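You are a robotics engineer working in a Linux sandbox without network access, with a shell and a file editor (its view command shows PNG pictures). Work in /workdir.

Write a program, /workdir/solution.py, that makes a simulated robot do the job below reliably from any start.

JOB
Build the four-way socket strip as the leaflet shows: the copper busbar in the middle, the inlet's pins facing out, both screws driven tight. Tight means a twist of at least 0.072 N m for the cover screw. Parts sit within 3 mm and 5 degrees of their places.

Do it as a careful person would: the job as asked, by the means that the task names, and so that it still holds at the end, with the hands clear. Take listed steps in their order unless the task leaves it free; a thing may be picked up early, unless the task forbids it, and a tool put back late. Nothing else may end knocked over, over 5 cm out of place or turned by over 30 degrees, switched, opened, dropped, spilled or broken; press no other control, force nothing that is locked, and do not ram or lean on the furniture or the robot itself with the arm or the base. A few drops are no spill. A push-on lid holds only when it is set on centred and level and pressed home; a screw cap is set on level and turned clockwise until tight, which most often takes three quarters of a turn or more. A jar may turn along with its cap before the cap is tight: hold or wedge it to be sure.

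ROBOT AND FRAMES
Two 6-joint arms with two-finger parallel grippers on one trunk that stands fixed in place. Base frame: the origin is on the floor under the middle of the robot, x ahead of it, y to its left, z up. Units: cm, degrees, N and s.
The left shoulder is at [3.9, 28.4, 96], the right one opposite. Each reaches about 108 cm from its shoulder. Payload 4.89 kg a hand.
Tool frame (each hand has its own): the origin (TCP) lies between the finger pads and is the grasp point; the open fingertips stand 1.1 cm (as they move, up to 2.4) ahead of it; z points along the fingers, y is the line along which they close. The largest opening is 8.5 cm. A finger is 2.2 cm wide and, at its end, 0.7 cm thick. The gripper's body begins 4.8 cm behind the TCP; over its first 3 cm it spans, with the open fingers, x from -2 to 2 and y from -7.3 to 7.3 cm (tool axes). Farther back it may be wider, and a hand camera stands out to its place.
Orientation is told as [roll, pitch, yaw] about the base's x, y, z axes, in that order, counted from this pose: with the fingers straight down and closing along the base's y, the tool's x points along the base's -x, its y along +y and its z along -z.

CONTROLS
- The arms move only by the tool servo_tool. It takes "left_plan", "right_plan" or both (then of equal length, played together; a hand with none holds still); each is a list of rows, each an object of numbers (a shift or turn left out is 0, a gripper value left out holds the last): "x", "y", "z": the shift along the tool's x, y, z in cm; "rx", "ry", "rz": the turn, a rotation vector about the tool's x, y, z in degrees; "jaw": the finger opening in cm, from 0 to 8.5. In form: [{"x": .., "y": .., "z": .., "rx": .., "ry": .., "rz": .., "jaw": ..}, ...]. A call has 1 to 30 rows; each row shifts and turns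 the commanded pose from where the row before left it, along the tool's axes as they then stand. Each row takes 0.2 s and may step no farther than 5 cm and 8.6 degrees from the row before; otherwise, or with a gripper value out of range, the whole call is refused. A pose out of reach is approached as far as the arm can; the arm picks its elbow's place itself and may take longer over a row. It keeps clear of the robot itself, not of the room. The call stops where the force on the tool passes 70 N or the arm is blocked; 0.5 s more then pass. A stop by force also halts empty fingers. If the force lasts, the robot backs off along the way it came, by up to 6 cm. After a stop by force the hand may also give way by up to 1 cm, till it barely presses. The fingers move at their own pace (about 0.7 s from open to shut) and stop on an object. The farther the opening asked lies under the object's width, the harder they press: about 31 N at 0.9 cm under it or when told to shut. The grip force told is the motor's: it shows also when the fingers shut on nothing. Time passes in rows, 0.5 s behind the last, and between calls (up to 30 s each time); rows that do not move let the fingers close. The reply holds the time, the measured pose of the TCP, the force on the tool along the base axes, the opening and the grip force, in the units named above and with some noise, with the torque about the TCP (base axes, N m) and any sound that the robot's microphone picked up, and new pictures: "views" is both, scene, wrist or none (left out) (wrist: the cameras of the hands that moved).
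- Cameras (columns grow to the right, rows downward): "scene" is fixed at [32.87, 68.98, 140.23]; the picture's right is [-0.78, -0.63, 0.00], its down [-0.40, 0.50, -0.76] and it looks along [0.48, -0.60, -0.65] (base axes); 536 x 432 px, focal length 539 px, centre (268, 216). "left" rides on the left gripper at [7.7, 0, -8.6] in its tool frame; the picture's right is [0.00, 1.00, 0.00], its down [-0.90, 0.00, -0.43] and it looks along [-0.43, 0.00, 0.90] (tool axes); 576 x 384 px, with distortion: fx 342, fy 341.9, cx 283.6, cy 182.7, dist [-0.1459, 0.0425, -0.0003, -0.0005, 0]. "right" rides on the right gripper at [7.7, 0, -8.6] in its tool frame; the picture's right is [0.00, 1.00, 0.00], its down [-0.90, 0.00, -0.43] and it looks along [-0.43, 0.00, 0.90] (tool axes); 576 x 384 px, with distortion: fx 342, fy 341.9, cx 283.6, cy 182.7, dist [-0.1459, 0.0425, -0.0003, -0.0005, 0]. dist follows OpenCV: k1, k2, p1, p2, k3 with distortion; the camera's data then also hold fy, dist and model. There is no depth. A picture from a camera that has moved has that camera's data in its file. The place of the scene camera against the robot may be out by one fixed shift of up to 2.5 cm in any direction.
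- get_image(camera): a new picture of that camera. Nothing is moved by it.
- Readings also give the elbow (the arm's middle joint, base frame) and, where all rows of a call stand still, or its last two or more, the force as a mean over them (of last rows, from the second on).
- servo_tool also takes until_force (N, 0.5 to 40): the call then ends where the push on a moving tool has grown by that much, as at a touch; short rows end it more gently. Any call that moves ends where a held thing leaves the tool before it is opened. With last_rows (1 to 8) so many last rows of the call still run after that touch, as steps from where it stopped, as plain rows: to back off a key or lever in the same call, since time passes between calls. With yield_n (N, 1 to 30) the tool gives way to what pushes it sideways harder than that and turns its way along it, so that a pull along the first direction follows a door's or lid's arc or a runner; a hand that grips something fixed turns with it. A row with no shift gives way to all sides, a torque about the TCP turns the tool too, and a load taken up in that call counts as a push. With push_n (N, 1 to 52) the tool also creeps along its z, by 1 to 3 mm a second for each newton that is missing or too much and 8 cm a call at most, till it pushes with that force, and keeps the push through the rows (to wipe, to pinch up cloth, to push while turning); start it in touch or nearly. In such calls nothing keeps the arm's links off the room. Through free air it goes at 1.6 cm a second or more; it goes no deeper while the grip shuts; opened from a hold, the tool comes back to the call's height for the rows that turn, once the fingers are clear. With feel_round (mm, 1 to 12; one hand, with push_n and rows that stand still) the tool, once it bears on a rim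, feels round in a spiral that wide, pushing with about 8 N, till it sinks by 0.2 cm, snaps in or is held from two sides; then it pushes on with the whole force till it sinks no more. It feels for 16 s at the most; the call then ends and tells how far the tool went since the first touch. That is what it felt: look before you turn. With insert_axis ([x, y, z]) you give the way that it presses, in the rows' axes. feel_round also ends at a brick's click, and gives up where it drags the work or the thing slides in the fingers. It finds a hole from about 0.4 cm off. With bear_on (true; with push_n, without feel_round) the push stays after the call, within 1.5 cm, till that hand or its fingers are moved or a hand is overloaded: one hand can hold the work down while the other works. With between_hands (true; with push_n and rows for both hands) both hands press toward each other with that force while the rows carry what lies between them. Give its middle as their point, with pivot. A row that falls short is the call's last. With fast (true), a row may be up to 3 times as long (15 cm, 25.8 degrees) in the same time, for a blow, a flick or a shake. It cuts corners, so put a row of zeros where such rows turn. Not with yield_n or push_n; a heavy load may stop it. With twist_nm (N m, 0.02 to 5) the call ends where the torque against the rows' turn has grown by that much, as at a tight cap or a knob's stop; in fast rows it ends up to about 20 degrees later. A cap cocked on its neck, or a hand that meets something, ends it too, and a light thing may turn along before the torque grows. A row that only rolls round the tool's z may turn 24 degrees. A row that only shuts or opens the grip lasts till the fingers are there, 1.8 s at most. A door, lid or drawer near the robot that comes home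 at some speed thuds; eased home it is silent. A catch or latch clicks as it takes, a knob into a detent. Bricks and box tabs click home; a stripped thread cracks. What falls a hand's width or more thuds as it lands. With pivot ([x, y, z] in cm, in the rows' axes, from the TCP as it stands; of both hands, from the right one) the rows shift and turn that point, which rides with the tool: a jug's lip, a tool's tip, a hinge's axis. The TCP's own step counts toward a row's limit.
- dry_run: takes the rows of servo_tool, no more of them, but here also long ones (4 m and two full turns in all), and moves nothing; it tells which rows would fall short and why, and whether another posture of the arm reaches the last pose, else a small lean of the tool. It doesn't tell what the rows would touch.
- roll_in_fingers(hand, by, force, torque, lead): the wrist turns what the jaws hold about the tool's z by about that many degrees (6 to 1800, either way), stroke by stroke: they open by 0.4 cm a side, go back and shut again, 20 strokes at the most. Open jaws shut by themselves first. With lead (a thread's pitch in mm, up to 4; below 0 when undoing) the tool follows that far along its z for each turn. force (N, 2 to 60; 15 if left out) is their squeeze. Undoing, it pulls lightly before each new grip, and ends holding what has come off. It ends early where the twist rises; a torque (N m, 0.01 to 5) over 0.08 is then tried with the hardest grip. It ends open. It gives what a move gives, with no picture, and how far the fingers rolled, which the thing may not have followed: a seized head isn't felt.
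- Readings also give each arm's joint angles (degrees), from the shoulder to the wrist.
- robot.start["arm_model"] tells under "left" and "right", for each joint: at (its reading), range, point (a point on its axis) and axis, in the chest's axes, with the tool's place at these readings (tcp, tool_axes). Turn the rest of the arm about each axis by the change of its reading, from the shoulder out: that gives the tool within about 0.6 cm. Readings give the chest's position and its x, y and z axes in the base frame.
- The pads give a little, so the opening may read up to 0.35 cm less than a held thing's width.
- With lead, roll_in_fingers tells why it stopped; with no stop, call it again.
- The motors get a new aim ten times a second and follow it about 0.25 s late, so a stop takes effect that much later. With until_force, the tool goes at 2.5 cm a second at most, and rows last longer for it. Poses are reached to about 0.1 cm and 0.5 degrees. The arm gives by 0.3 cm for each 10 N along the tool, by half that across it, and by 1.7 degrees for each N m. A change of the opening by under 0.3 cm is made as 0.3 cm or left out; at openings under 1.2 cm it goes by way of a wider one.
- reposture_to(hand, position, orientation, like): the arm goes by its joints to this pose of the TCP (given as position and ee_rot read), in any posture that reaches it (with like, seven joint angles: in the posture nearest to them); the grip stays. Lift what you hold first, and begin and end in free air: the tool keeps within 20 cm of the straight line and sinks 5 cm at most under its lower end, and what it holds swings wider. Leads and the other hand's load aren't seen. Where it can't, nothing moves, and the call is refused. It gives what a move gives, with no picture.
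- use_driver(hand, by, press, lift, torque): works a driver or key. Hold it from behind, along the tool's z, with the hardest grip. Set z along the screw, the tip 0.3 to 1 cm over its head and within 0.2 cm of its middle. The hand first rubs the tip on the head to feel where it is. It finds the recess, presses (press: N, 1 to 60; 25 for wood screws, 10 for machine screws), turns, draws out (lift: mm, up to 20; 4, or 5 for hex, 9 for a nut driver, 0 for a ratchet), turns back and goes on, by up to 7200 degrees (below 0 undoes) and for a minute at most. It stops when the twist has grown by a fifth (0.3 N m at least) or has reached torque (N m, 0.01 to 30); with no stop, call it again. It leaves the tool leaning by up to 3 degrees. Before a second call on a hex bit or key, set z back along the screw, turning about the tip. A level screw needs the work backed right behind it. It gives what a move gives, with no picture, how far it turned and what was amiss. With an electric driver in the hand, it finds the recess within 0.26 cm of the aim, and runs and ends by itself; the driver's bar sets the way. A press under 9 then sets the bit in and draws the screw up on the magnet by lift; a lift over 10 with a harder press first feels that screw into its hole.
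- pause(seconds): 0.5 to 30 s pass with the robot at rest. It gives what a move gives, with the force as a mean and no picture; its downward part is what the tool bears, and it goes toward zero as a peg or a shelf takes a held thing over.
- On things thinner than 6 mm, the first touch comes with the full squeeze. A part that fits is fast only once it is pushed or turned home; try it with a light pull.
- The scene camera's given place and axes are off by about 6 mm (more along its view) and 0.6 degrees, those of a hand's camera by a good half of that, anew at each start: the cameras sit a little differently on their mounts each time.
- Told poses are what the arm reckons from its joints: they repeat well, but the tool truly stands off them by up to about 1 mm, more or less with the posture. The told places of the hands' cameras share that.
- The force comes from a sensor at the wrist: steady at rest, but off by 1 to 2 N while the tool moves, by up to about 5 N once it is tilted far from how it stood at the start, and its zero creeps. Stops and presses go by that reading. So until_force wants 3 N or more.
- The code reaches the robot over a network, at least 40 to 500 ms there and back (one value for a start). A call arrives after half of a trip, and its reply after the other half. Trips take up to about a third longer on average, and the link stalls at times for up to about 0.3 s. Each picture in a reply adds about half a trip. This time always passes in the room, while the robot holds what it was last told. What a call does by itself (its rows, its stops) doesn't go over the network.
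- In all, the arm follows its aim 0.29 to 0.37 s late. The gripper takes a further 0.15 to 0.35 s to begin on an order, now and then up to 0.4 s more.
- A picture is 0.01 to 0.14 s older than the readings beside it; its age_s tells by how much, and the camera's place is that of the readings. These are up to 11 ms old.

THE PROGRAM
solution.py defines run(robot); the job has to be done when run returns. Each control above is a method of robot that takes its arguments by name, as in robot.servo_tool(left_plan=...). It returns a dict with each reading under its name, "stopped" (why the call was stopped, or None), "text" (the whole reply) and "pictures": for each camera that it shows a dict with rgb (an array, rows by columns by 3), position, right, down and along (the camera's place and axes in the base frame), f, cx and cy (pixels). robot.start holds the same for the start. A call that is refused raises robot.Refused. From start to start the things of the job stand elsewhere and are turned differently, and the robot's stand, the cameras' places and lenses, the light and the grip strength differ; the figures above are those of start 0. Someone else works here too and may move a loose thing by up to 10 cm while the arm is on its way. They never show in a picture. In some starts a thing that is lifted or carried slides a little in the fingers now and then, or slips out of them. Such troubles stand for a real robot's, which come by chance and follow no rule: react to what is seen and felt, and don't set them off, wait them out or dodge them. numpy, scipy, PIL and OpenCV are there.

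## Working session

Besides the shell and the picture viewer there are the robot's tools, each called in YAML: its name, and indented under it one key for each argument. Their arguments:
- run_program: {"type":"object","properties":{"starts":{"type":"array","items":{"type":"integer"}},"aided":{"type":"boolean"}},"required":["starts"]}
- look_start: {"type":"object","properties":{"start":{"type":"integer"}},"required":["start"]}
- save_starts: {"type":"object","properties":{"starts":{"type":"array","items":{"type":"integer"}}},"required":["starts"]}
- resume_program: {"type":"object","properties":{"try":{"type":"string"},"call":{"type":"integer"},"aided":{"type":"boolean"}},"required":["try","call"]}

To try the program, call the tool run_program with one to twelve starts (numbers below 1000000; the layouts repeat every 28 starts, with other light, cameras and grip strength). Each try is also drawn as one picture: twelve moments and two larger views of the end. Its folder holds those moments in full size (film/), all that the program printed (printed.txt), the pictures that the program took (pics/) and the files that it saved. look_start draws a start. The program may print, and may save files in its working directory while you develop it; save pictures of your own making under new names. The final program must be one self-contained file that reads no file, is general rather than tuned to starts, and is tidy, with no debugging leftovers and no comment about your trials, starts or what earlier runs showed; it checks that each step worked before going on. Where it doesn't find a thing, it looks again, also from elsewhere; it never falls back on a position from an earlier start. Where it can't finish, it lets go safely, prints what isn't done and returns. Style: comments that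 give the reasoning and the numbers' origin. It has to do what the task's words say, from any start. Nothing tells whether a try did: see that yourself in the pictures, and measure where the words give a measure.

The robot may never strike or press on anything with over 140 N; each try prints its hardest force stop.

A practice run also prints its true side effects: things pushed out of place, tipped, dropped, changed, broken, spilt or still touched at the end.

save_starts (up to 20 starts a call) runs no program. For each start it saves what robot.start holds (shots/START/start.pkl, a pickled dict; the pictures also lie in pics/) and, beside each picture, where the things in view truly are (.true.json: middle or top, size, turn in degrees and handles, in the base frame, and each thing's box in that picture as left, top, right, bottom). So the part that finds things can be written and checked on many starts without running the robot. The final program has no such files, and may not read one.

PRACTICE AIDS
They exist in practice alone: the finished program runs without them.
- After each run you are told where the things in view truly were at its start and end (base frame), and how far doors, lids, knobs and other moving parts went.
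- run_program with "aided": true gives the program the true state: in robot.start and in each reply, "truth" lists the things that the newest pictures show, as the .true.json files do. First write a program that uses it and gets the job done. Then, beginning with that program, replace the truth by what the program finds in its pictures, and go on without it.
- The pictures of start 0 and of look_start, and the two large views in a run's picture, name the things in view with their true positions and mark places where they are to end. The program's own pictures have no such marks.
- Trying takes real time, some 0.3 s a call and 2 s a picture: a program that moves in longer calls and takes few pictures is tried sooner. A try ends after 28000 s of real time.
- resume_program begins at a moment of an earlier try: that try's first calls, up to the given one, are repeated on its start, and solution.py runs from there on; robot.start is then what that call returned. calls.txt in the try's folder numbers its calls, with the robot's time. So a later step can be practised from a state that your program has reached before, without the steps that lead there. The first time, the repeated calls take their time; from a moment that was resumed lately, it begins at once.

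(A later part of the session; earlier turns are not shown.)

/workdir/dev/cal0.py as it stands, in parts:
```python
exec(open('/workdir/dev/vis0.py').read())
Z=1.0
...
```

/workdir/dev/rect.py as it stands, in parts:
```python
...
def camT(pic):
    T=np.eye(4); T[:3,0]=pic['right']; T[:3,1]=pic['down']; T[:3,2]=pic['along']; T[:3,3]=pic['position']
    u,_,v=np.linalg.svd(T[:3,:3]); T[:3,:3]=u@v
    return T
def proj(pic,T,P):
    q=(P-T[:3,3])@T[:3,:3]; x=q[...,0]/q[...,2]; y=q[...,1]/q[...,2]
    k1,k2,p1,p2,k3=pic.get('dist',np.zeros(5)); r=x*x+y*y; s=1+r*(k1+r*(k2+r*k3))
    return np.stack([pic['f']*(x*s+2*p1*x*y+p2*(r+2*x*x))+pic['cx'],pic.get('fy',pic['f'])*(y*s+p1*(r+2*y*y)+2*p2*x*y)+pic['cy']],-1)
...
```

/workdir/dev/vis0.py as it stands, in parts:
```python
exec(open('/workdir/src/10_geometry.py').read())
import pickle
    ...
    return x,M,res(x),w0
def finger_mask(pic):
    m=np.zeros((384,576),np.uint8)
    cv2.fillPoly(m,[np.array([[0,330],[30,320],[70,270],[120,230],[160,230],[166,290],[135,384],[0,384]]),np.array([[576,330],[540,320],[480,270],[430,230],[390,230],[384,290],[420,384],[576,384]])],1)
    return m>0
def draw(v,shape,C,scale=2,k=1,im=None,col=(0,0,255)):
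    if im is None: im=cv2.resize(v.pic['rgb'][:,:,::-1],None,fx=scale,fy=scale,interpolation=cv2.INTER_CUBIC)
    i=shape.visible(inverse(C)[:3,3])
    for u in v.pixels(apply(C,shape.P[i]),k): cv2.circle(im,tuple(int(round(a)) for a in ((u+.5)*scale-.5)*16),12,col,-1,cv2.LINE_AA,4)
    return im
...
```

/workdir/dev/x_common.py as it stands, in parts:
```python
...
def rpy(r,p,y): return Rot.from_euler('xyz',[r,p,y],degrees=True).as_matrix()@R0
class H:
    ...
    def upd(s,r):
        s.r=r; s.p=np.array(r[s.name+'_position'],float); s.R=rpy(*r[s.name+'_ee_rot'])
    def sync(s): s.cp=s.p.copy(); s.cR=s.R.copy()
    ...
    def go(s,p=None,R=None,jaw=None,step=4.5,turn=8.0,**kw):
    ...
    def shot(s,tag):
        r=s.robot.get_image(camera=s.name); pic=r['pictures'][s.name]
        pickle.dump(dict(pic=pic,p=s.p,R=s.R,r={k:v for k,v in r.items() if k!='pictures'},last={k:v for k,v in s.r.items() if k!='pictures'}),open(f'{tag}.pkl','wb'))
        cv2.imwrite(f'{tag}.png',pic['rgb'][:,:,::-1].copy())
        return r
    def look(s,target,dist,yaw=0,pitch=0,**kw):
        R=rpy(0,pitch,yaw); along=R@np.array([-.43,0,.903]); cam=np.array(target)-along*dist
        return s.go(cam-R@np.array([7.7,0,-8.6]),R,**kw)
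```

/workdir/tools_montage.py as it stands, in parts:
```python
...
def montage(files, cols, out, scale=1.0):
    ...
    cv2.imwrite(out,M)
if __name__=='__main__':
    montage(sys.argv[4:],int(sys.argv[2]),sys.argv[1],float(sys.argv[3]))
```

run_program:
  starts: [15,16,17,18,19,20,21,22,23,24,25,26]

```text
start 15: the program ran to its end; ended at 35 s after 19 calls; force stops 0; side effects: none; picture: runs/008_start15/film.png
truly, at the start (base frame, cm): strip base middle [79.5, -7.5, 75.7], turned -88.0 degrees; brass busbar middle [72.9, 25.6, 75.2], turned -99.0 degrees; copper busbar middle [92.5, 34.2, 74.8], turned 66.0 degrees; brass busbar middle [76.4, 25.1, 75.2], turned -99.0 degrees; socket insert middle [62.5, 24.5, 75.1], turned -91.0 degrees; safety shutter middle [65.9, -3.2, 74.5], turned 77.0 degrees; socket insert middle [84.4, 42.5, 75.1], turned 123.0 degrees; safety shutter middle [70.0, -26.4, 74.5], turned 166.0 degrees; socket insert middle [67.9, 10.1, 75.1], turned -175.0 degrees; safety shutter middle [60.6, -4.2, 74.5], turned 72.0 degrees; socket insert middle [67.6, -11.9, 75.1], turned -139.0 degrees; safety shutter middle [78.2, -36.4, 74.5], turned -82.0 degrees; power inlet middle [75.5, -44.9, 75.2], turned -81.0 degrees; overload cutout middle [94.2, -20.7, 75.8], turned 28.0 degrees; surge block middle [70.7, -20.8, 75.1], turned -62.0 degrees; rocker unit middle [66.0, -36.7, 75.9], turned -104.0 degrees
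truly, at the end (base frame, cm): strip base middle [79.5, -7.5, 75.7], turned -88.0 degrees; brass busbar middle [72.9, 25.6, 75.2], turned -99.0 degrees; copper busbar middle [92.5, 34.2, 74.8], turned 66.0 degrees; brass busbar middle [76.4, 25.1, 75.2], turned -99.0 degrees; socket insert middle [62.5, 24.5, 75.1], turned -91.0 degrees; safety shutter middle [65.9, -3.2, 74.5], turned 77.0 degrees; socket insert middle [84.4, 42.5, 75.1], turned 123.0 degrees; safety shutter middle [70.0, -26.4, 74.5], turned 166.0 degrees; socket insert middle [67.9, 10.1, 75.1], turned -175.0 degrees; safety shutter middle [60.6, -4.2, 74.5], turned 72.0 degrees; socket insert middle [67.6, -11.9, 75.1], turned -139.0 degrees; safety shutter middle [78.2, -36.4, 74.5], turned -82.0 degrees; power inlet middle [75.5, -44.9, 75.2], turned -81.0 degrees; overload cutout middle [94.2, -20.7, 75.8], turned 28.0 degrees; surge block middle [70.7, -20.8, 75.1], turned -62.0 degrees; rocker unit middle [66.0, -36.7, 75.9], turned -104.0 degrees

start 16: the program ran to its end; ended at 23 s after 19 calls; force stops 0; side effects: none; picture: runs/008_start16/film.png
truly, at the start (base frame, cm): strip base middle [77.8, -6.6, 75.7], turned -85.0 degrees; brass busbar middle [61.3, 30.4, 74.8], turned -88.0 degrees; copper busbar middle [85.7, 12.8, 74.8], turned -9.0 degrees; brass busbar middle [81.1, 25.9, 74.8], turned -107.0 degrees; socket insert middle [104.1, 20.3, 75.1], turned -8.0 degrees; safety shutter middle [73.4, -40.8, 74.5], turned 79.0 degrees; socket insert middle [87.3, 41.4, 75.1], turned 115.0 degrees; safety shutter middle [68.5, -25.0, 74.5], turned 119.0 degrees; socket insert middle [89.6, 25.6, 75.1], turned 163.0 degrees; safety shutter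 middle [61.7, -26.2, 74.5], turned 51.0 degrees; socket insert middle [68.0, 1.5, 75.1], turned 25.0 degrees; safety shutter middle [68.8, -31.9, 74.5], turned -93.0 degrees; power inlet middle [79.6, -39.9, 75.2], turned -100.0 degrees; overload cutout middle [66.4, -42.4, 75.8], turned -10.0 degrees; surge block middle [86.6, -45.0, 75.1], turned -48.0 degrees; rocker unit middle [68.3, -9.1, 75.9], turned -165.0 degrees
truly, at the end (base frame, cm): strip base middle [77.8, -6.6, 75.7], turned -85.0 degrees; brass busbar middle [61.3, 30.4, 74.8], turned -88.0 degrees; copper busbar middle [85.7, 12.8, 74.8], turned -9.0 degrees; brass busbar middle [81.1, 25.9, 74.8], turned -107.0 degrees; socket insert middle [104.1, 20.3, 75.1], turned -8.0 degrees; safety shutter middle [73.4, -40.8, 74.5], turned 79.0 degrees; socket insert middle [87.3, 41.4, 75.1], turned 115.0 degrees; safety shutter middle [68.5, -25.0, 74.5], turned 119.0 degrees; socket insert middle [89.6, 25.6, 75.1], turned 163.0 degrees; safety shutter middle [61.7, -26.2, 74.5], turned 51.0 degrees; socket insert middle [68.0, 1.5, 75.1], turned 25.0 degrees; safety shutter middle [68.8, -31.9, 74.5], turned -93.0 degrees; power inlet middle [79.6, -39.9, 75.2], turned -100.0 degrees; overload cutout middle [66.4, -42.4, 75.8], turned -10.0 degrees; surge block middle [86.6, -45.0, 75.1], turned -48.0 degrees; rocker unit middle [68.3, -9.1, 75.9], turned -165.0 degrees

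start 17: the program ran to its end; ended at 32 s after 19 calls; force stops 0; side effects: none; picture: runs/008_start17/film.png
truly, at the start (base frame, cm): strip base middle [84.3, -14.9, 75.7], turned -90.0 degrees; brass busbar middle [74.2, 13.9, 75.2], turned -99.0 degrees; copper busbar middle [108.0, 19.9, 74.8], turned -77.0 degrees; brass busbar middle [77.7, 13.4, 75.2], turned -99.0 degrees; socket insert middle [65.2, 10.6, 75.1], turned -176.0 degrees; safety shutter middle [68.6, -40.5, 74.5], turned 63.0 degrees; socket insert middle [93.1, 7.8, 75.1], turned -8.0 degrees; safety shutter middle [69.1, -24.4, 74.5], turned -136.0 degrees; socket insert middle [68.7, 28.4, 75.1], turned 37.0 degrees; safety shutter middle [84.8, -37.7, 74.5], turned -132.0 degrees; socket insert middle [70.6, -0.8, 75.1], turned 129.0 degrees; safety shutter middle [75.8, -47.9, 74.5], turned -110.0 degrees; power inlet middle [76.9, -39.8, 75.2], turned 44.0 degrees; overload cutout middle [85.8, -45.2, 75.8], turned 97.0 degrees; surge block middle [73.7, -17.4, 75.1], turned -2.0 degrees; rocker unit middle [99.4, -34.8, 75.9], turned 108.0 degrees
truly, at the end (base frame, cm): strip base middle [84.3, -14.9, 75.7], turned -90.0 degrees; brass busbar middle [74.2, 13.9, 75.2], turned -99.0 degrees; copper busbar middle [108.0, 19.9, 74.8], turned -77.0 degrees; brass busbar middle [77.7, 13.4, 75.2], turned -99.0 degrees; socket insert middle [65.2, 10.6, 75.1], turned -176.0 degrees; safety shutter middle [68.6, -40.5, 74.5], turned 63.0 degrees; socket insert middle [93.1, 7.8, 75.1], turned -8.0 degrees; safety shutter middle [69.1, -24.4, 74.5], turned -136.0 degrees; socket insert middle [68.7, 28.4, 75.1], turned 37.0 degrees; safety shutter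 middle [84.8, -37.7, 74.5], turned -132.0 degrees; socket insert middle [70.6, -0.8, 75.1], turned 129.0 degrees; safety shutter middle [75.8, -47.9, 74.5], turned -110.0 degrees; power inlet middle [76.9, -39.8, 75.2], turned 44.0 degrees; overload cutout middle [85.8, -45.2, 75.8], turned 97.0 degrees; surge block middle [73.7, -17.4, 75.1], turned -2.0 degrees; rocker unit middle [99.4, -34.8, 75.9], turned 108.0 degrees

start 18: the program ran to its end; ended at 24 s after 19 calls; force stops 0; side effects: none; picture: runs/008_start18/film.png
truly, at the start (base frame, cm): strip base middle [77.4, -7.1, 75.7], turned -86.0 degrees; brass busbar middle [60.9, 33.5, 74.8], turned 107.0 degrees; copper busbar middle [75.3, 25.9, 75.2], turned -90.0 degrees; brass busbar middle [71.7, 25.9, 75.2], turned -90.0 degrees; socket insert middle [65.4, 13.1, 75.1], turned 114.0 degrees; safety shutter middle [63.8, -8.5, 74.5], turned 38.0 degrees; socket insert middle [91.9, 25.6, 75.1], turned 130.0 degrees; safety shutter middle [95.6, -32.2, 74.5], turned 95.0 degrees; socket insert middle [88.9, 16.7, 75.1], turned -126.0 degrees; safety shutter middle [74.9, -41.7, 74.5], turned 53.0 degrees; socket insert middle [88.4, 37.4, 75.1], turned -133.0 degrees; safety shutter middle [65.1, -38.2, 74.5], turned -96.0 degrees; power inlet middle [59.6, -31.1, 75.2], turned -113.0 degrees; overload cutout middle [73.3, -30.2, 75.8], turned 130.0 degrees; surge block middle [65.4, -51.9, 75.1], turned 107.0 degrees; rocker unit middle [78.7, -35.0, 75.9], turned 67.0 degrees
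truly, at the end (base frame, cm): strip base middle [77.4, -7.1, 75.7], turned -86.0 degrees; brass busbar middle [60.9, 33.5, 74.8], turned 107.0 degrees; copper busbar middle [75.3, 25.9, 75.2], turned -90.0 degrees; brass busbar middle [71.7, 25.9, 75.2], turned -90.0 degrees; socket insert middle [65.4, 13.1, 75.1], turned 114.0 degrees; safety shutter middle [63.8, -8.5, 74.5], turned 38.0 degrees; socket insert middle [91.9, 25.6, 75.1], turned 130.0 degrees; safety shutter middle [95.6, -32.2, 74.5], turned 95.0 degrees; socket insert middle [88.9, 16.7, 75.1], turned -126.0 degrees; safety shutter middle [74.9, -41.7, 74.5], turned 53.0 degrees; socket insert middle [88.4, 37.4, 75.1], turned -133.0 degrees; safety shutter middle [65.1, -38.2, 74.5], turned -96.0 degrees; power inlet middle [59.6, -31.1, 75.2], turned -113.0 degrees; overload cutout middle [73.3, -30.2, 75.8], turned 130.0 degrees; surge block middle [65.4, -51.9, 75.1], turned 107.0 degrees; rocker unit middle [78.7, -35.0, 75.9], turned 67.0 degrees

start 19: the program ran to its end; ended at 33 s after 19 calls; force stops 0; side effects: none; picture: runs/008_start19/film.png
truly, at the start (base frame, cm): strip base middle [73.7, -10.0, 75.7], turned -83.0 degrees; brass busbar middle [61.0, 31.1, 74.8], turned 71.0 degrees; copper busbar middle [61.2, -0.9, 74.8], turned -99.0 degrees; brass busbar middle [68.6, 22.2, 75.2], turned -93.0 degrees; socket insert middle [85.8, 40.2, 75.1], turned 97.0 degrees; safety shutter middle [60.8, -18.0, 74.5], turned 103.0 degrees; socket insert middle [80.2, 20.4, 75.1], turned -47.0 degrees; safety shutter middle [58.6, -31.3, 74.5], turned 63.0 degrees; socket insert middle [95.8, 19.5, 75.1], turned -87.0 degrees; safety shutter middle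 [84.3, -47.6, 74.5], turned 34.0 degrees; socket insert middle [87.0, 29.1, 75.1], turned 155.0 degrees; safety shutter middle [67.2, -33.1, 74.5], turned -73.0 degrees; power inlet middle [64.7, -27.7, 75.2], turned -172.0 degrees; overload cutout middle [76.2, -45.7, 75.8], turned 62.0 degrees; surge block middle [63.4, -12.3, 75.1], turned 36.0 degrees; rocker unit middle [78.5, -32.4, 75.9], turned 52.0 degrees
truly, at the end (base frame, cm): strip base middle [73.7, -10.0, 75.7], turned -83.0 degrees; brass busbar middle [61.0, 31.1, 74.8], turned 71.0 degrees; copper busbar middle [61.2, -0.9, 74.8], turned -99.0 degrees; socket insert middle [85.8, 40.2, 75.1], turned 97.0 degrees; safety shutter middle [60.8, -18.0, 74.5], turned 103.0 degrees; socket insert middle [80.2, 20.4, 75.1], turned -47.0 degrees; safety shutter middle [58.6, -31.3, 74.5], turned 63.0 degrees; socket insert middle [95.8, 19.5, 75.1], turned -87.0 degrees; safety shutter middle [84.3, -47.6, 74.5], turned 34.0 degrees; socket insert middle [87.0, 29.1, 75.1], turned 155.0 degrees; safety shutter middle [67.2, -33.1, 74.5], turned -73.0 degrees; power inlet middle [64.7, -27.7, 75.2], turned -172.0 degrees; overload cutout middle [76.2, -45.7, 75.8], turned 62.0 degrees; surge block middle [63.4, -12.3, 75.1], turned 36.0 degrees; rocker unit middle [78.5, -32.4, 75.9], turned 52.0 degrees; pilot lens middle [59.1, -47.0, 75.8], turned -124.0 degrees

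start 20: the program ran to its end; ended at 32 s after 19 calls; force stops 0; side effects: none; picture: runs/008_start20/film.png
truly, at the start (base frame, cm): strip base middle [87.0, 2.8, 75.7], turned 86.0 degrees; brass busbar middle [75.5, 34.3, 75.2], turned -95.0 degrees; copper busbar middle [82.7, 33.7, 75.2], turned -95.0 degrees; brass busbar middle [79.1, 34.0, 75.2], turned -95.0 degrees; socket insert middle [70.9, 8.5, 75.1], turned -155.0 degrees; safety shutter middle [71.6, -34.6, 74.5], turned 175.0 degrees; socket insert middle [106.1, 20.2, 75.1], turned 160.0 degrees; safety shutter middle [77.5, -45.6, 74.5], turned -49.0 degrees; socket insert middle [78.1, 9.4, 75.1], turned -92.0 degrees; safety shutter middle [72.5, -6.7, 74.5], turned -154.0 degrees; socket insert middle [91.9, 42.2, 75.1], turned -177.0 degrees; safety shutter middle [81.3, -31.6, 74.5], turned -61.0 degrees; power inlet middle [76.6, -37.1, 75.2], turned -93.0 degrees; overload cutout middle [71.9, -17.5, 75.8], turned -123.0 degrees; surge block middle [79.0, -6.4, 75.1], turned -3.0 degrees; rocker unit middle [75.7, 2.0, 75.9], turned -79.0 degrees
truly, at the end (base frame, cm): strip base middle [87.0, 2.8, 75.7], turned 86.0 degrees; brass busbar middle [75.5, 34.3, 75.2], turned -95.0 degrees; copper busbar middle [82.7, 33.7, 75.2], turned -95.0 degrees; brass busbar middle [79.1, 34.0, 75.2], turned -95.0 degrees; socket insert middle [70.9, 8.5, 75.1], turned -155.0 degrees; safety shutter middle [71.6, -34.6, 74.5], turned 175.0 degrees; socket insert middle [106.1, 20.2, 75.1], turned 160.0 degrees; safety shutter middle [77.5, -45.6, 74.5], turned -49.0 degrees; socket insert middle [78.1, 9.4, 75.1], turned -92.0 degrees; safety shutter middle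 [72.5, -6.7, 74.5], turned -154.0 degrees; socket insert middle [91.9, 42.2, 75.1], turned -177.0 degrees; safety shutter middle [81.3, -31.6, 74.5], turned -61.0 degrees; power inlet middle [76.6, -37.1, 75.2], turned -93.0 degrees; overload cutout middle [71.9, -17.5, 75.8], turned -123.0 degrees; surge block middle [79.0, -6.4, 75.1], turned -3.0 degrees; rocker unit middle [75.7, 2.0, 75.9], turned -79.0 degrees

start 21: the program ran to its end; ended at 27 s after 19 calls; force stops 0; side effects: none; picture: runs/008_start21/film.png
truly, at the start (base frame, cm): strip base middle [78.9, -2.5, 75.7], turned -94.0 degrees; brass busbar middle [62.5, 30.5, 75.2], turned -95.0 degrees; copper busbar middle [78.7, 25.1, 74.8], turned -73.0 degrees; brass busbar middle [66.1, 30.2, 75.2], turned -95.0 degrees; socket insert middle [79.9, 41.9, 75.1], turned 70.0 degrees; safety shutter middle [60.4, -7.7, 74.5], turned -32.0 degrees; socket insert middle [66.2, 16.3, 75.1], turned 149.0 degrees; safety shutter middle [68.2, -18.5, 74.5], turned -112.0 degrees; socket insert middle [95.0, 25.3, 75.1], turned 4.0 degrees; safety shutter middle [97.2, -20.2, 74.5], turned 156.0 degrees; socket insert middle [86.8, 23.7, 75.1], turned 131.0 degrees; safety shutter middle [66.3, -32.3, 74.5], turned -105.0 degrees; power inlet middle [66.4, -48.8, 75.2], turned 66.0 degrees; overload cutout middle [72.2, -9.7, 75.8], turned -159.0 degrees; surge block middle [60.4, -23.1, 75.1], turned 150.0 degrees; rocker unit middle [67.8, 2.1, 75.9], turned 80.0 degrees
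truly, at the end (base frame, cm): strip base middle [78.9, -2.5, 75.7], turned -94.0 degrees; brass busbar middle [62.5, 30.5, 75.2], turned -95.0 degrees; copper busbar middle [78.7, 25.1, 74.8], turned -73.0 degrees; brass busbar middle [66.1, 30.2, 75.2], turned -95.0 degrees; socket insert middle [79.9, 41.9, 75.1], turned 70.0 degrees; safety shutter middle [60.4, -7.7, 74.5], turned -32.0 degrees; socket insert middle [66.2, 16.3, 75.1], turned 149.0 degrees; safety shutter middle [68.2, -18.5, 74.5], turned -112.0 degrees; socket insert middle [95.0, 25.3, 75.1], turned 4.0 degrees; safety shutter middle [97.2, -20.2, 74.5], turned 156.0 degrees; socket insert middle [86.8, 23.7, 75.1], turned 131.0 degrees; safety shutter middle [66.3, -32.3, 74.5], turned -105.0 degrees; power inlet middle [66.4, -48.8, 75.2], turned 66.0 degrees; overload cutout middle [72.2, -9.7, 75.8], turned -159.0 degrees; surge block middle [60.4, -23.1, 75.1], turned 150.0 degrees; strip cover middle [87.3, -2.0, 75.5], turned -90.0 degrees

start 22: the program ran to its end; ended at 27 s after 19 calls; force stops 0; side effects: none; picture: runs/008_start22/film.png
truly, at the start (base frame, cm): strip base middle [71.8, -11.6, 75.7], turned 81.0 degrees; brass busbar middle [62.4, 23.3, 75.2], turned -94.0 degrees; copper busbar middle [103.3, 20.5, 74.8], turned 163.0 degrees; brass busbar middle [75.1, 23.3, 74.8], turned -102.0 degrees; socket insert middle [85.0, 16.1, 75.1], turned 105.0 degrees; safety shutter middle [81.4, -19.6, 74.5], turned -172.0 degrees; socket insert middle [84.2, 38.3, 75.1], turned -149.0 degrees; safety shutter middle [64.0, -41.8, 74.5], turned -113.0 degrees; socket insert middle [83.1, 26.0, 75.1], turned 133.0 degrees; safety shutter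 middle [61.3, -7.3, 74.5], turned 76.0 degrees; socket insert middle [71.2, 39.8, 75.1], turned -42.0 degrees; safety shutter middle [70.1, -38.9, 74.5], turned -95.0 degrees; power inlet middle [73.7, -44.0, 75.2], turned -119.0 degrees; overload cutout middle [96.3, -38.5, 75.8], turned -88.0 degrees; surge block middle [68.3, -30.5, 75.1], turned -22.0 degrees; rocker unit middle [94.2, -24.2, 75.9], turned 49.0 degrees
truly, at the end (base frame, cm): strip base middle [71.8, -11.6, 75.7], turned 81.0 degrees; brass busbar middle [62.4, 23.3, 75.2], turned -94.0 degrees; copper busbar middle [103.3, 20.5, 74.8], turned 163.0 degrees; brass busbar middle [75.1, 23.3, 74.8], turned -102.0 degrees; socket insert middle [85.0, 16.1, 75.1], turned 105.0 degrees; safety shutter middle [81.4, -19.6, 74.5], turned -172.0 degrees; socket insert middle [84.2, 38.3, 75.1], turned -149.0 degrees; safety shutter middle [64.0, -41.8, 74.5], turned -113.0 degrees; socket insert middle [83.1, 26.0, 75.1], turned 133.0 degrees; safety shutter middle [61.3, -7.3, 74.5], turned 76.0 degrees; socket insert middle [71.2, 39.8, 75.1], turned -42.0 degrees; safety shutter middle [70.1, -38.9, 74.5], turned -95.0 degrees; power inlet middle [73.7, -44.0, 75.2], turned -119.0 degrees; overload cutout middle [96.3, -38.5, 75.8], turned -88.0 degrees; surge block middle [68.3, -30.5, 75.1], turned -22.0 degrees; rocker unit middle [94.2, -24.2, 75.9], turned 49.0 degrees

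start 23: the program ran to its end; ended at 29 s after 19 calls; force stops 0; side effects: none; picture: runs/008_start23/film.png
truly, at the start (base frame, cm): strip base middle [70.2, -24.1, 75.7], turned 77.0 degrees; brass busbar middle [65.2, 14.0, 75.2], turned -90.0 degrees; copper busbar middle [87.8, 4.1, 74.8], turned 23.0 degrees; brass busbar middle [68.8, 14.0, 75.2], turned -90.0 degrees; socket insert middle [59.2, 15.4, 75.1], turned 89.0 degrees; safety shutter middle [65.3, -48.8, 74.5], turned -92.0 degrees; socket insert middle [61.4, 27.7, 75.1], turned 54.0 degrees; safety shutter middle [80.8, -53.0, 74.5], turned 131.0 degrees; socket insert middle [66.9, -2.6, 75.1], turned 96.0 degrees; safety shutter middle [58.2, -17.8, 74.5], turned -70.0 degrees; socket insert middle [96.5, 15.6, 75.1], turned -177.0 degrees; safety shutter middle [75.7, -44.8, 74.5], turned -102.0 degrees; power inlet middle [57.9, -34.9, 75.2], turned 115.0 degrees; overload cutout middle [59.5, -27.4, 75.8], turned 74.0 degrees; surge block middle [98.9, -34.3, 75.1], turned -20.0 degrees; rocker unit middle [72.5, -51.7, 75.9], turned 17.0 degrees
truly, at the end (base frame, cm): strip base middle [70.2, -24.1, 75.7], turned 77.0 degrees; brass busbar middle [65.2, 14.0, 75.2], turned -90.0 degrees; copper busbar middle [87.8, 4.1, 74.8], turned 23.0 degrees; brass busbar middle [68.8, 14.0, 75.2], turned -90.0 degrees; socket insert middle [59.2, 15.4, 75.1], turned 89.0 degrees; safety shutter middle [65.3, -48.8, 74.5], turned -92.0 degrees; socket insert middle [61.4, 27.7, 75.1], turned 54.0 degrees; safety shutter middle [80.8, -53.0, 74.5], turned 131.0 degrees; socket insert middle [66.9, -2.6, 75.1], turned 96.0 degrees; safety shutter middle [58.2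, -17.8, 74.5], turned -70.0 degrees; socket insert middle [96.5, 15.6, 75.1], turned -177.0 degrees; safety shutter middle [75.7, -44.8, 74.5], turned -102.0 degrees; power inlet middle [57.9, -34.9, 75.2], turned 115.0 degrees; overload cutout middle [59.5, -27.4, 75.8], turned 74.0 degrees; surge block middle [98.9, -34.3, 75.1], turned -20.0 degrees; rocker unit middle [72.5, -51.7, 75.9], turned 17.0 degrees

start 24: the program ran to its end; ended at 29 s after 19 calls; force stops 0; side effects: none; picture: runs/008_start24/film.png
truly, at the start (base frame, cm): strip base middle [74.3, 1.5, 75.7], turned -85.0 degrees; brass busbar middle [65.3, 43.6, 74.8], turned 7.0 degrees; copper busbar middle [81.6, 4.6, 74.8], turned 90.0 degrees; brass busbar middle [68.8, 29.0, 75.2], turned -90.0 degrees; socket insert middle [80.8, 41.7, 75.1], turned 159.0 degrees; safety shutter middle [63.8, -39.8, 74.5], turned 52.0 degrees; socket insert middle [102.3, 26.9, 75.1], turned 109.0 degrees; safety shutter middle [60.4, -12.6, 74.5], turned -11.0 degrees; socket insert middle [62.0, 13.5, 75.1], turned -38.0 degrees; safety shutter middle [65.2, -21.8, 74.5], turned -51.0 degrees; socket insert middle [86.8, 23.5, 75.1], turned -32.0 degrees; safety shutter middle [70.1, -30.2, 74.5], turned -92.0 degrees; power inlet middle [96.3, -28.5, 75.2], turned -72.0 degrees; overload cutout middle [71.6, -17.6, 75.8], turned 165.0 degrees; surge block middle [62.8, -5.4, 75.1], turned -6.0 degrees; rocker unit middle [71.6, -35.9, 75.9], turned 139.0 degrees
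truly, at the end (base frame, cm): strip base middle [74.3, 1.5, 75.7], turned -85.0 degrees; brass busbar middle [65.3, 43.6, 74.8], turned 7.0 degrees; copper busbar middle [81.6, 4.6, 74.8], turned 90.0 degrees; brass busbar middle [68.8, 29.0, 75.2], turned -90.0 degrees; socket insert middle [80.8, 41.7, 75.1], turned 159.0 degrees; safety shutter middle [63.8, -39.8, 74.5], turned 52.0 degrees; socket insert middle [102.3, 26.9, 75.1], turned 109.0 degrees; safety shutter middle [60.4, -12.6, 74.5], turned -11.0 degrees; safety shutter middle [65.2, -21.8, 74.5], turned -51.0 degrees; socket insert middle [86.8, 23.5, 75.1], turned -32.0 degrees; safety shutter middle [70.1, -30.2, 74.5], turned -92.0 degrees; power inlet middle [96.3, -28.5, 75.2], turned -72.0 degrees; overload cutout middle [71.6, -17.6, 75.8], turned 165.0 degrees; surge block middle [62.8, -5.4, 75.1], turned -6.0 degrees; rocker unit middle [71.6, -35.9, 75.9], turned 139.0 degrees; pilot lens middle [75.9, -41.6, 75.8], turned 123.0 degrees

start 25: the program ran to its end; ended at 34 s after 19 calls; force stops 0; side effects: none; picture: runs/008_start25/film.png
truly, at the start (base frame, cm): strip base middle [76.8, -6.2, 75.7], turned -90.0 degrees; brass busbar middle [61.4, 28.2, 74.8], turned -89.0 degrees; copper busbar middle [85.7, 13.7, 74.8], turned -9.0 degrees; brass busbar middle [68.8, 24.0, 75.2], turned -90.0 degrees; socket insert middle [77.9, 35.9, 75.1], turned 83.0 degrees; safety shutter middle [67.9, 1.7, 74.5], turned 168.0 degrees; socket insert middle [66.8, 9.4, 75.1], turned 111.0 degrees; safety shutter middle [69.4, -12.6, 74.5], turned -103.0 degrees; socket insert middle [97.4, 38.3, 75.1], turned 29.0 degrees; safety shutter middle [65.0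, -25.7, 74.5], turned -6.0 degrees; socket insert middle [93.1, 19.2, 75.1], turned 179.0 degrees; safety shutter middle [67.7, -34.3, 74.5], turned -115.0 degrees; power inlet middle [71.1, -29.3, 75.2], turned 20.0 degrees; overload cutout middle [58.4, -23.7, 75.8], turned -146.0 degrees; surge block middle [78.6, -27.2, 75.1], turned -175.0 degrees; rocker unit middle [69.3, -18.4, 75.9], turned 124.0 degrees
truly, at the end (base frame, cm): strip base middle [76.8, -6.2, 75.7], turned -90.0 degrees; brass busbar middle [61.4, 28.2, 74.8], turned -89.0 degrees; copper busbar middle [85.7, 13.7, 74.8], turned -9.0 degrees; brass busbar middle [68.8, 24.0, 75.2], turned -90.0 degrees; socket insert middle [77.9, 35.9, 75.1], turned 83.0 degrees; safety shutter middle [67.9, 1.7, 74.5], turned 168.0 degrees; socket insert middle [66.8, 9.4, 75.1], turned 111.0 degrees; safety shutter middle [69.4, -12.6, 74.5], turned -103.0 degrees; socket insert middle [97.4, 38.3, 75.1], turned 29.0 degrees; safety shutter middle [65.0, -25.7, 74.5], turned -6.0 degrees; socket insert middle [93.1, 19.2, 75.1], turned 179.0 degrees; safety shutter middle [67.7, -34.3, 74.5], turned -115.0 degrees; power inlet middle [71.1, -29.3, 75.2], turned 20.0 degrees; overload cutout middle [58.4, -23.7, 75.8], turned -146.0 degrees; surge block middle [78.6, -27.2, 75.1], turned -175.0 degrees; rocker unit middle [69.3, -18.4, 75.9], turned 124.0 degrees

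start 26: the program ran to its end; ended at 27 s after 19 calls; force stops 0; side effects: none; picture: runs/008_start26/film.png
truly, at the start (base frame, cm): strip base middle [82.6, -6.9, 75.7], turned 87.0 degrees; brass busbar middle [63.3, 28.8, 74.8], turned 87.0 degrees; copper busbar middle [76.4, 22.3, 75.2], turned -87.0 degrees; brass busbar middle [89.0, 17.1, 74.8], turned 173.0 degrees; socket insert middle [89.2, 39.0, 75.1], turned -40.0 degrees; safety shutter middle [70.5, -21.3, 74.5], turned -67.0 degrees; socket insert middle [72.1, -8.0, 75.1], turned 22.0 degrees; safety shutter middle [78.8, -30.4, 74.5], turned -115.0 degrees; socket insert middle [68.7, 40.6, 75.1], turned -137.0 degrees; safety shutter middle [107.0, -30.9, 74.5], turned -67.0 degrees; socket insert middle [93.1, 26.8, 75.1], turned -2.0 degrees; safety shutter middle [65.6, -36.2, 74.5], turned -66.0 degrees; power inlet middle [72.9, -41.1, 75.2], turned -114.0 degrees; overload cutout middle [74.3, -54.0, 75.8], turned 178.0 degrees; surge block middle [66.2, 0.2, 75.1], turned 37.0 degrees; rocker unit middle [74.3, -15.0, 75.9], turned 92.0 degrees
truly, at the end (base frame, cm): strip base middle [82.6, -6.9, 75.7], turned 87.0 degrees; copper busbar middle [76.4, 22.3, 75.2], turned -87.0 degrees; brass busbar middle [89.0, 17.1, 74.8], turned 173.0 degrees; socket insert middle [89.2, 39.0, 75.1], turned -40.0 degrees; safety shutter middle [70.5, -21.3, 74.5], turned -67.0 degrees; socket insert middle [72.1, -8.0, 75.1], turned 22.0 degrees; safety shutter middle [78.8, -30.4, 74.5], turned -115.0 degrees; socket insert middle [68.7, 40.6, 75.1], turned -137.0 degrees; safety shutter middle [107.0, -30.9, 74.5], turned -67.0 degrees; socket insert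 middle [93.1, 26.8, 75.1], turned -2.0 degrees; safety shutter middle [65.6, -36.2, 74.5], turned -66.0 degrees; power inlet middle [72.9, -41.1, 75.2], turned -114.0 degrees; overload cutout middle [74.3, -54.0, 75.8], turned 178.0 degrees; surge block middle [66.2, 0.2, 75.1], turned 37.0 degrees; rocker unit middle [74.3, -15.0, 75.9], turned 92.0 degrees; pilot lens middle [75.9, -21.8, 75.8], turned 49.0 degrees
```

run_program:
  starts: [27]

```text
start 27: the program ran to its end; ended at 26 s after 19 calls; force stops 0; side effects: none; picture: runs/009_start27/film.png
truly, at the start (base frame, cm): strip base middle [77.3, -13.1, 75.7], turned 86.0 degrees; brass busbar middle [65.5, 22.3, 74.8], turned -99.0 degrees; copper busbar middle [78.4, 8.6, 74.8], turned -1.0 degrees; brass busbar middle [70.1, 5.9, 74.8], turned -1.0 degrees; socket insert middle [90.2, 20.7, 75.1], turned 136.0 degrees; safety shutter middle [105.6, -30.7, 74.5], turned -72.0 degrees; socket insert middle [69.6, -4.1, 75.1], turned 7.0 degrees; safety shutter middle [105.4, -38.8, 74.5], turned 179.0 degrees; socket insert middle [89.9, 32.0, 75.1], turned 129.0 degrees; safety shutter middle [70.4, -45.6, 74.5], turned -139.0 degrees; socket insert middle [93.3, 11.6, 75.1], turned -15.0 degrees; safety shutter middle [66.9, -32.5, 74.5], turned -73.0 degrees; power inlet middle [86.8, -46.4, 75.2], turned -140.0 degrees; overload cutout middle [69.1, -57.5, 75.8], turned -129.0 degrees; surge block middle [70.6, 1.6, 75.1], turned -173.0 degrees; rocker unit middle [64.8, -26.1, 75.9], turned -116.0 degrees
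truly, at the end (base frame, cm): strip base middle [77.3, -13.1, 75.7], turned 86.0 degrees; brass busbar middle [65.5, 22.3, 74.8], turned -99.0 degrees; copper busbar middle [78.4, 8.6, 74.8], turned -1.0 degrees; brass busbar middle [70.1, 5.9, 74.8], turned -1.0 degrees; socket insert middle [90.2, 20.7, 75.1], turned 136.0 degrees; safety shutter middle [105.6, -30.7, 74.5], turned -72.0 degrees; socket insert middle [69.6, -4.1, 75.1], turned 7.0 degrees; safety shutter middle [105.4, -38.8, 74.5], turned 179.0 degrees; socket insert middle [89.9, 32.0, 75.1], turned 129.0 degrees; safety shutter middle [70.4, -45.6, 74.5], turned -139.0 degrees; socket insert middle [93.3, 11.6, 75.1], turned -15.0 degrees; safety shutter middle [66.9, -32.5, 74.5], turned -73.0 degrees; power inlet middle [86.8, -46.4, 75.2], turned -140.0 degrees; overload cutout middle [69.1, -57.5, 75.8], turned -129.0 degrees; surge block middle [70.6, 1.6, 75.1], turned -173.0 degrees; rocker unit middle [64.8, -26.1, 75.9], turned -116.0 degrees
```

```bash
cd /workdir; mkdir -p survey; for s in $(seq 0 27); do ln -sfn $(ls -d /workdir/runs/00[6-9]_start$s) survey/$s; done
cat > dev/mosaic.py <<'E'
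import sys; sys.path.insert(0,'/workdir/dev')
from rect import *
exec(open('/workdir/dev/vis0.py').read().split('def finger_mask')[1].split('def draw')[0].join(['def finger_mask','']))
def mosaic(s,sc=6):
    Y,X=np.meshgrid(np.arange(60,-70,-1/sc),np.arange(120,52,-1/sc)); P=np.stack([X,Y,np.full_like(X,74.8)],-1)
    out=np.zeros(X.shape+(3,),np.uint8); best=np.full(X.shape,1e9)
    for h in ('left','right'):
        for k in range(4):
            pic=pickle.load(open(f'/workdir/survey/{s}/{h}_{k}.pkl','rb'))['pic']; T=camT(pic); uv=proj(pic,T,P).astype(np.float32)
            im=cv2.remap(pic['rgb'][:,:,::-1].copy(),uv[...,0],uv[...,1],cv2.INTER_LINEAR)
            ok=cv2.remap((~finger_mask(pic)).astype(np.uint8),uv[...,0],uv[...,1],cv2.INTER_NEAREST)>0
            d=np.where(ok,np.linalg.norm(P-T[:3,3],axis=-1),1e9); m=d<best; out[m]=im[m]; best[m]=d[m]
    for sy in (42,-42):
        cv2.circle(out,(int((60-sy)*sc),int((120-6)*sc)),91*sc,(0,255,255),1)
    cv2.putText(out,str(s),(5,out.shape[0]-5),0,.8,(255,255,255),2)
    return out
if __name__=='__main__':
    sys.path.insert(0,'/workdir'); from tools_montage import montage
    montage([mosaic(int(s),4) for s in sys.argv[2:]],3,sys.argv[1])
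E
python3 dev/mosaic.py tmp/m.png $(seq 0 14);  python3 dev/mosaic.py tmp/m2.png $(seq 15 27)
```

```text
(no output)
```

View /workdir/tmp/m.png

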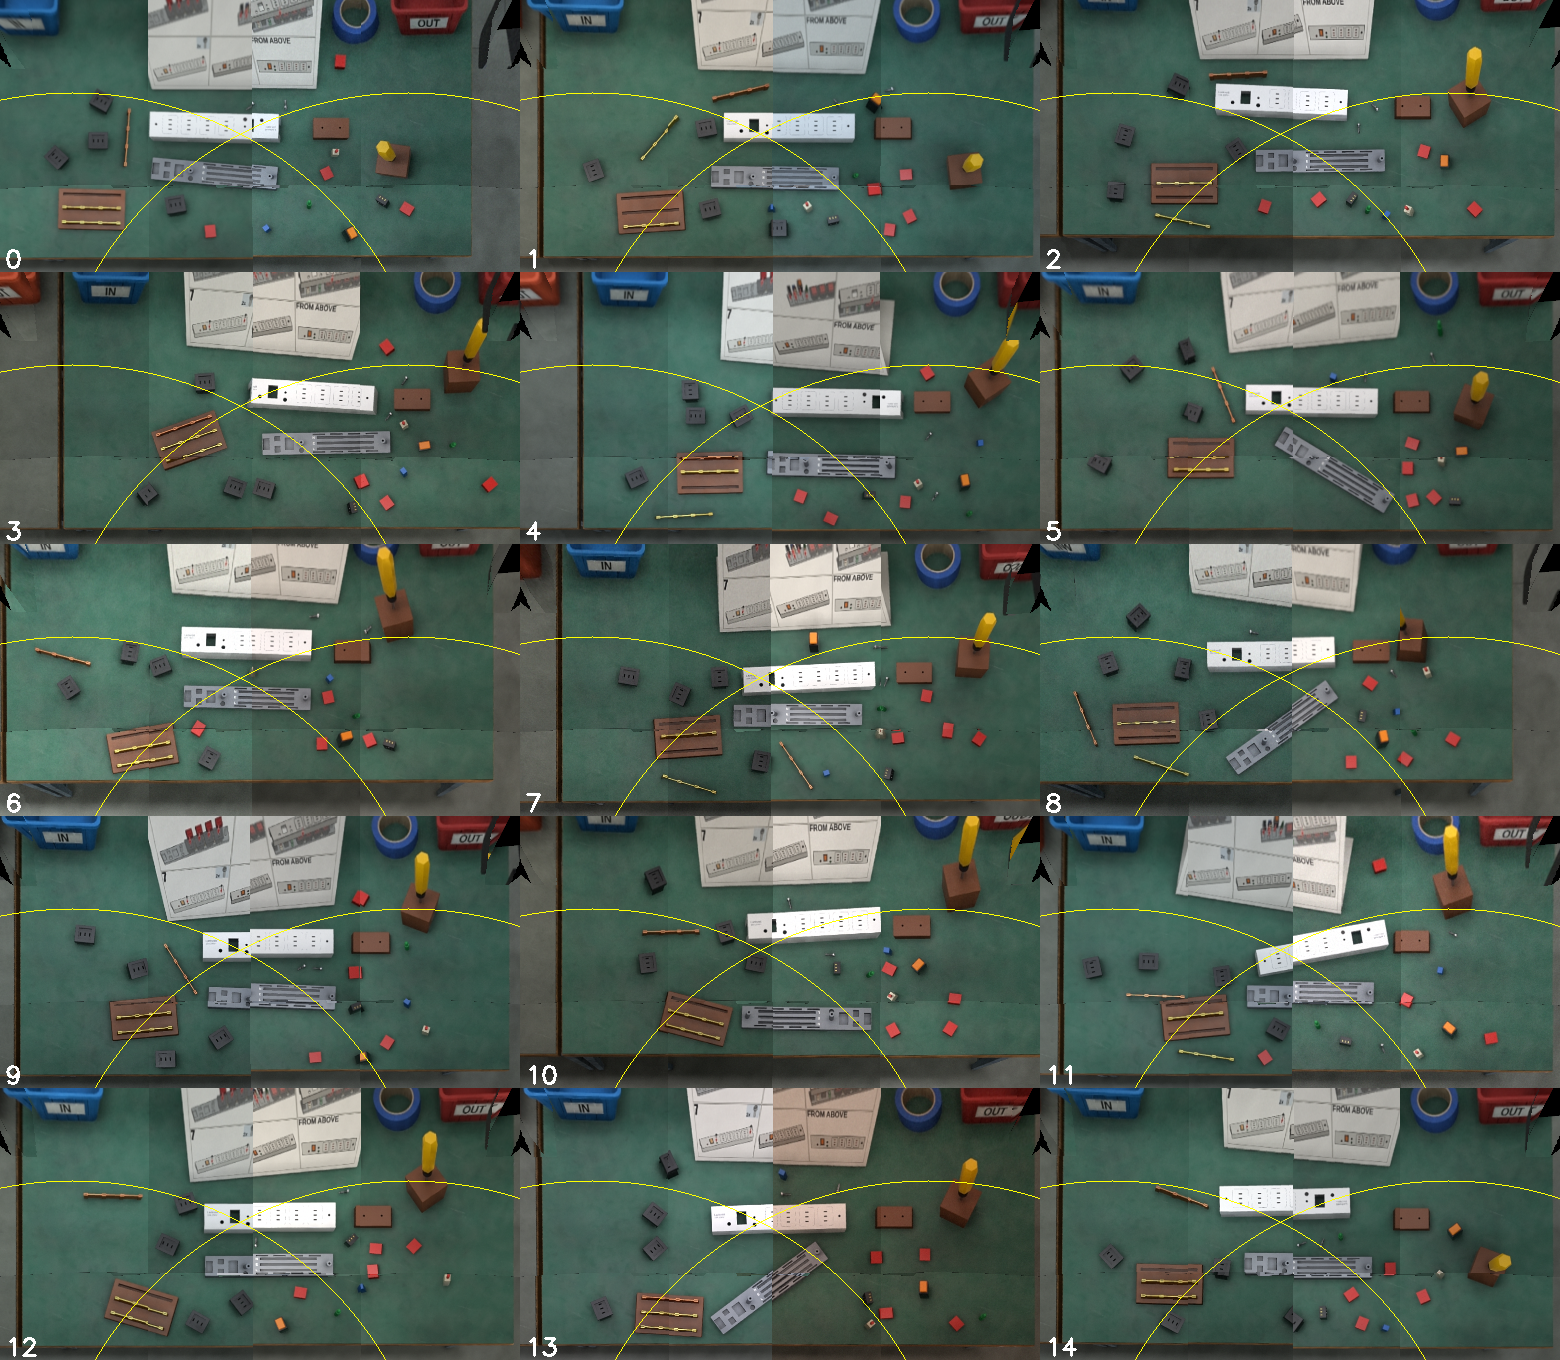

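View /workdir/tmp/m2.png

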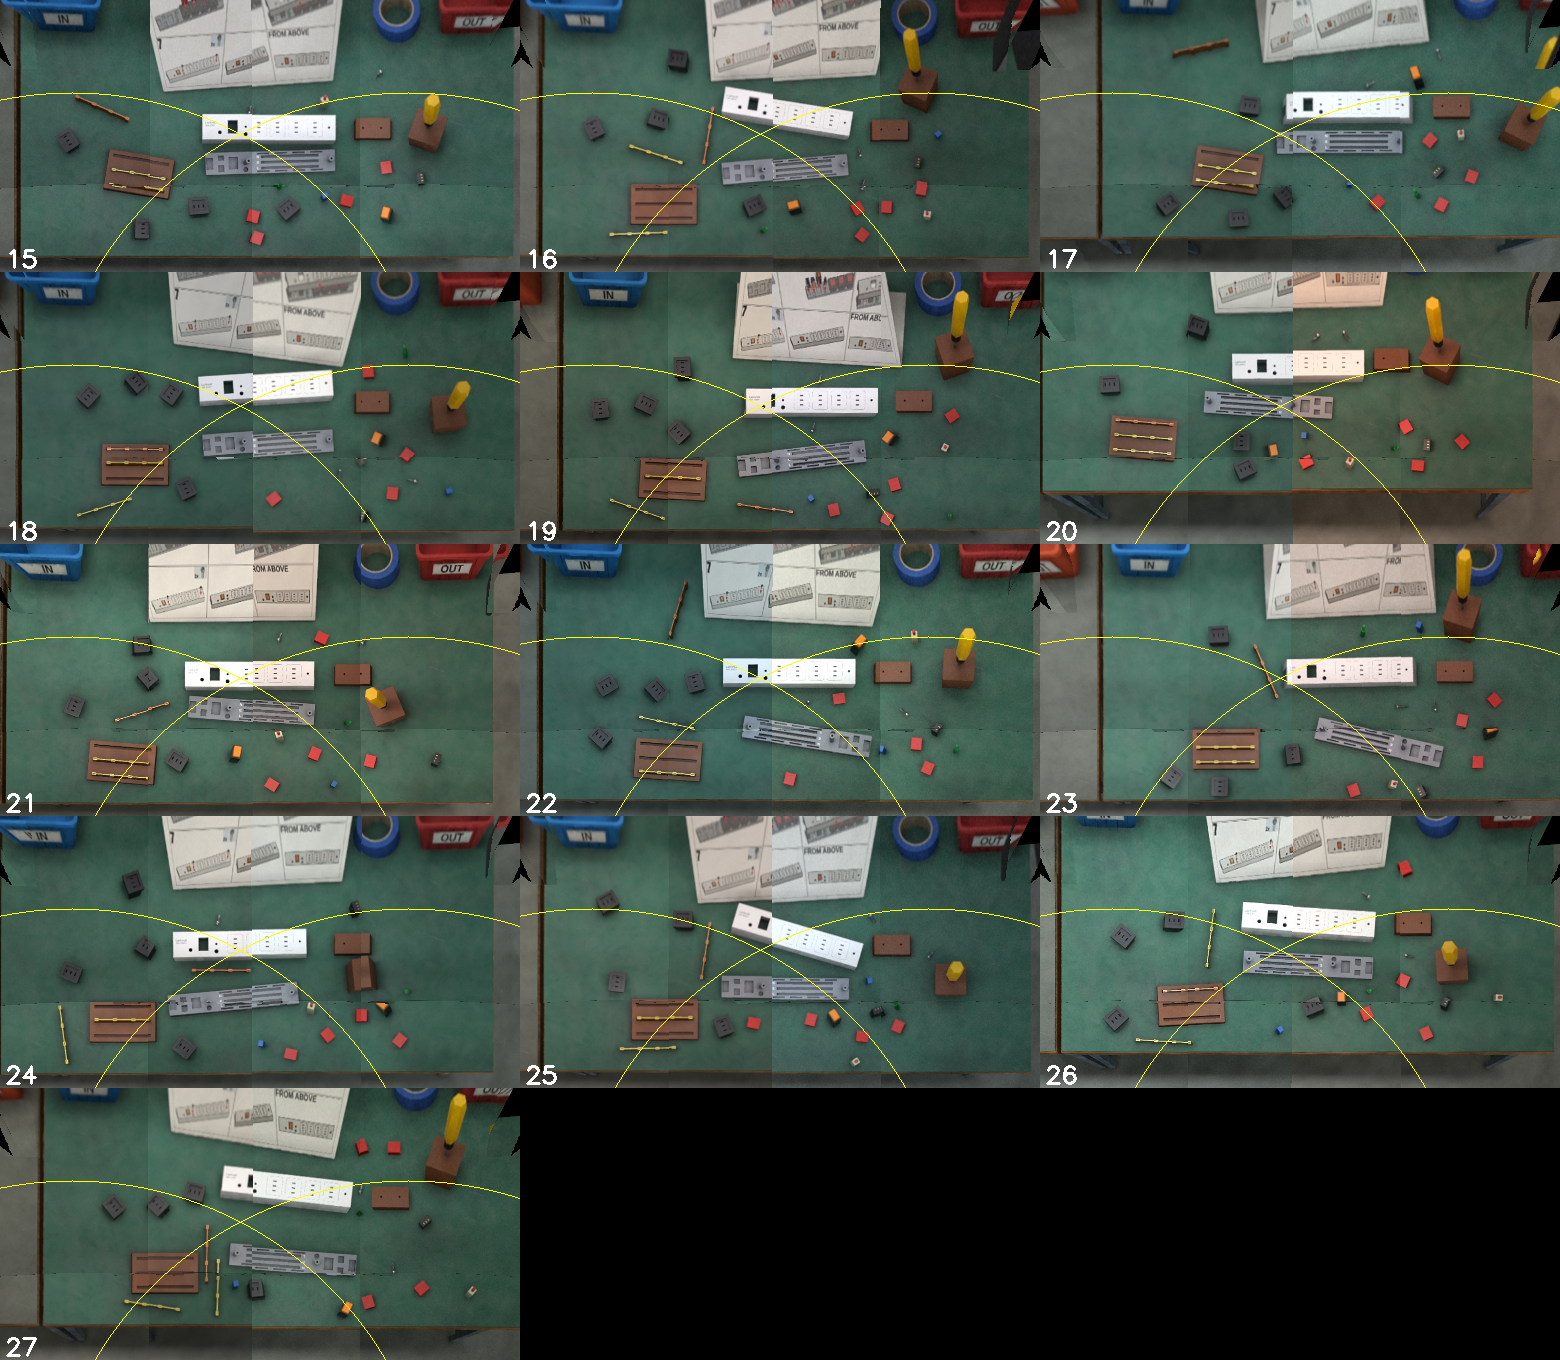

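```bash
cd /workdir
cat > dev/x4.py <<'E'
def run(robot):
    L=H(robot,'left'); Rr=H(robot,'right')
    L.go([50,45,105])
    # driver & blocks
    Rr.go([62,-38,104]); Rr.shot('drv_0')
    Rr.go([64,-20,104],rpy(0,0,-60)); Rr.look([80,-38,84],27,-60,-35); Rr.shot('drv_1')
    Rr.look([80,-38,84],27,0,-35); Rr.shot('drv_2')
    Rr.go([66,-23,100],rpy(0,0,0))
    Rr.look([88,-22.7,75],20,0,-10); Rr.shot('blk_0')
    k=0
    for t,yaw,pitch in (([88,-6,77],0,-15),([88,-6,77],60,-25),([93.5,-10.5,74.3],30,-25),([93.5,-10.5,74.3],-10,-25)):
        Rr.go([80,-10,90],rpy(0,pitch,yaw)); Rr.look(t,19,yaw,pitch); Rr.shot(f'cov_{k}'); k+=1
    Rr.go([80,-10,92],rpy(0,0,0))
    # finger geometry
    Rr.go([66,-12,88],rpy(0,0,0))
    L.go([60,25,100],rpy(0,0,-90)); L.look([66,-12,95],32,-90,-55); L.shot('hand_side')
    Rr.go(None,rpy(0,0,90))
    for j in (8.5,6,4,2,0):
        Rr.go(jaw=j); Rr.upd(robot.pause(seconds=1)); L.shot(f'hand_{j}'); Rr.shot(f'own_{j}'); print(j,Rr.r['right_grip_width'],Rr.p)
    Rr.go(None,rpy(0,0,0)); L.go([60,25,100],rpy(0,0,-90)); L.go([50,45,105],rpy(0,0,0))
    for j in (0,1,2,3,4,5,6,7,8.5):
        Rr.go([69,-2,77.2],jaw=j); Rr.upd(robot.pause(seconds=1)); f0=np.array(Rr.r['right_force'])
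        r=robot.servo_tool(right_plan=[dict(z=.08)]*30,until_force=4); Rr.upd(r); Rr.sync()
        a=Rr.p.copy(); fa=np.array(r['right_force'])-f0
        Rr.upd(robot.pause(seconds=.5)); print('touch',j,r['right_grip_width'],a,fa.round(1),Rr.p,(np.array(Rr.r['right_force'])-f0).round(1),r['stopped'],r['time_s'])
        if j==0: print(r['text'].split('chest')[0].split('right_elbow')[1])
        Rr.go(Rr.p+[0,0,1.5])
    Rr.go([69,-2,82])
    for ax in range(3):
        out=[]; p0=Rr.cp.copy()
        for d in [.03]*8+[-.03]*8:
            Rr.go(Rr.cp+np.eye(3)[ax]*d); out.append(np.round((Rr.p-Rr.cp)*10,1).tolist())
        print('ramp',ax,out)
E
cat dev/x_common.py dev/x4.py > solution.py
```

```text
(no output)
```

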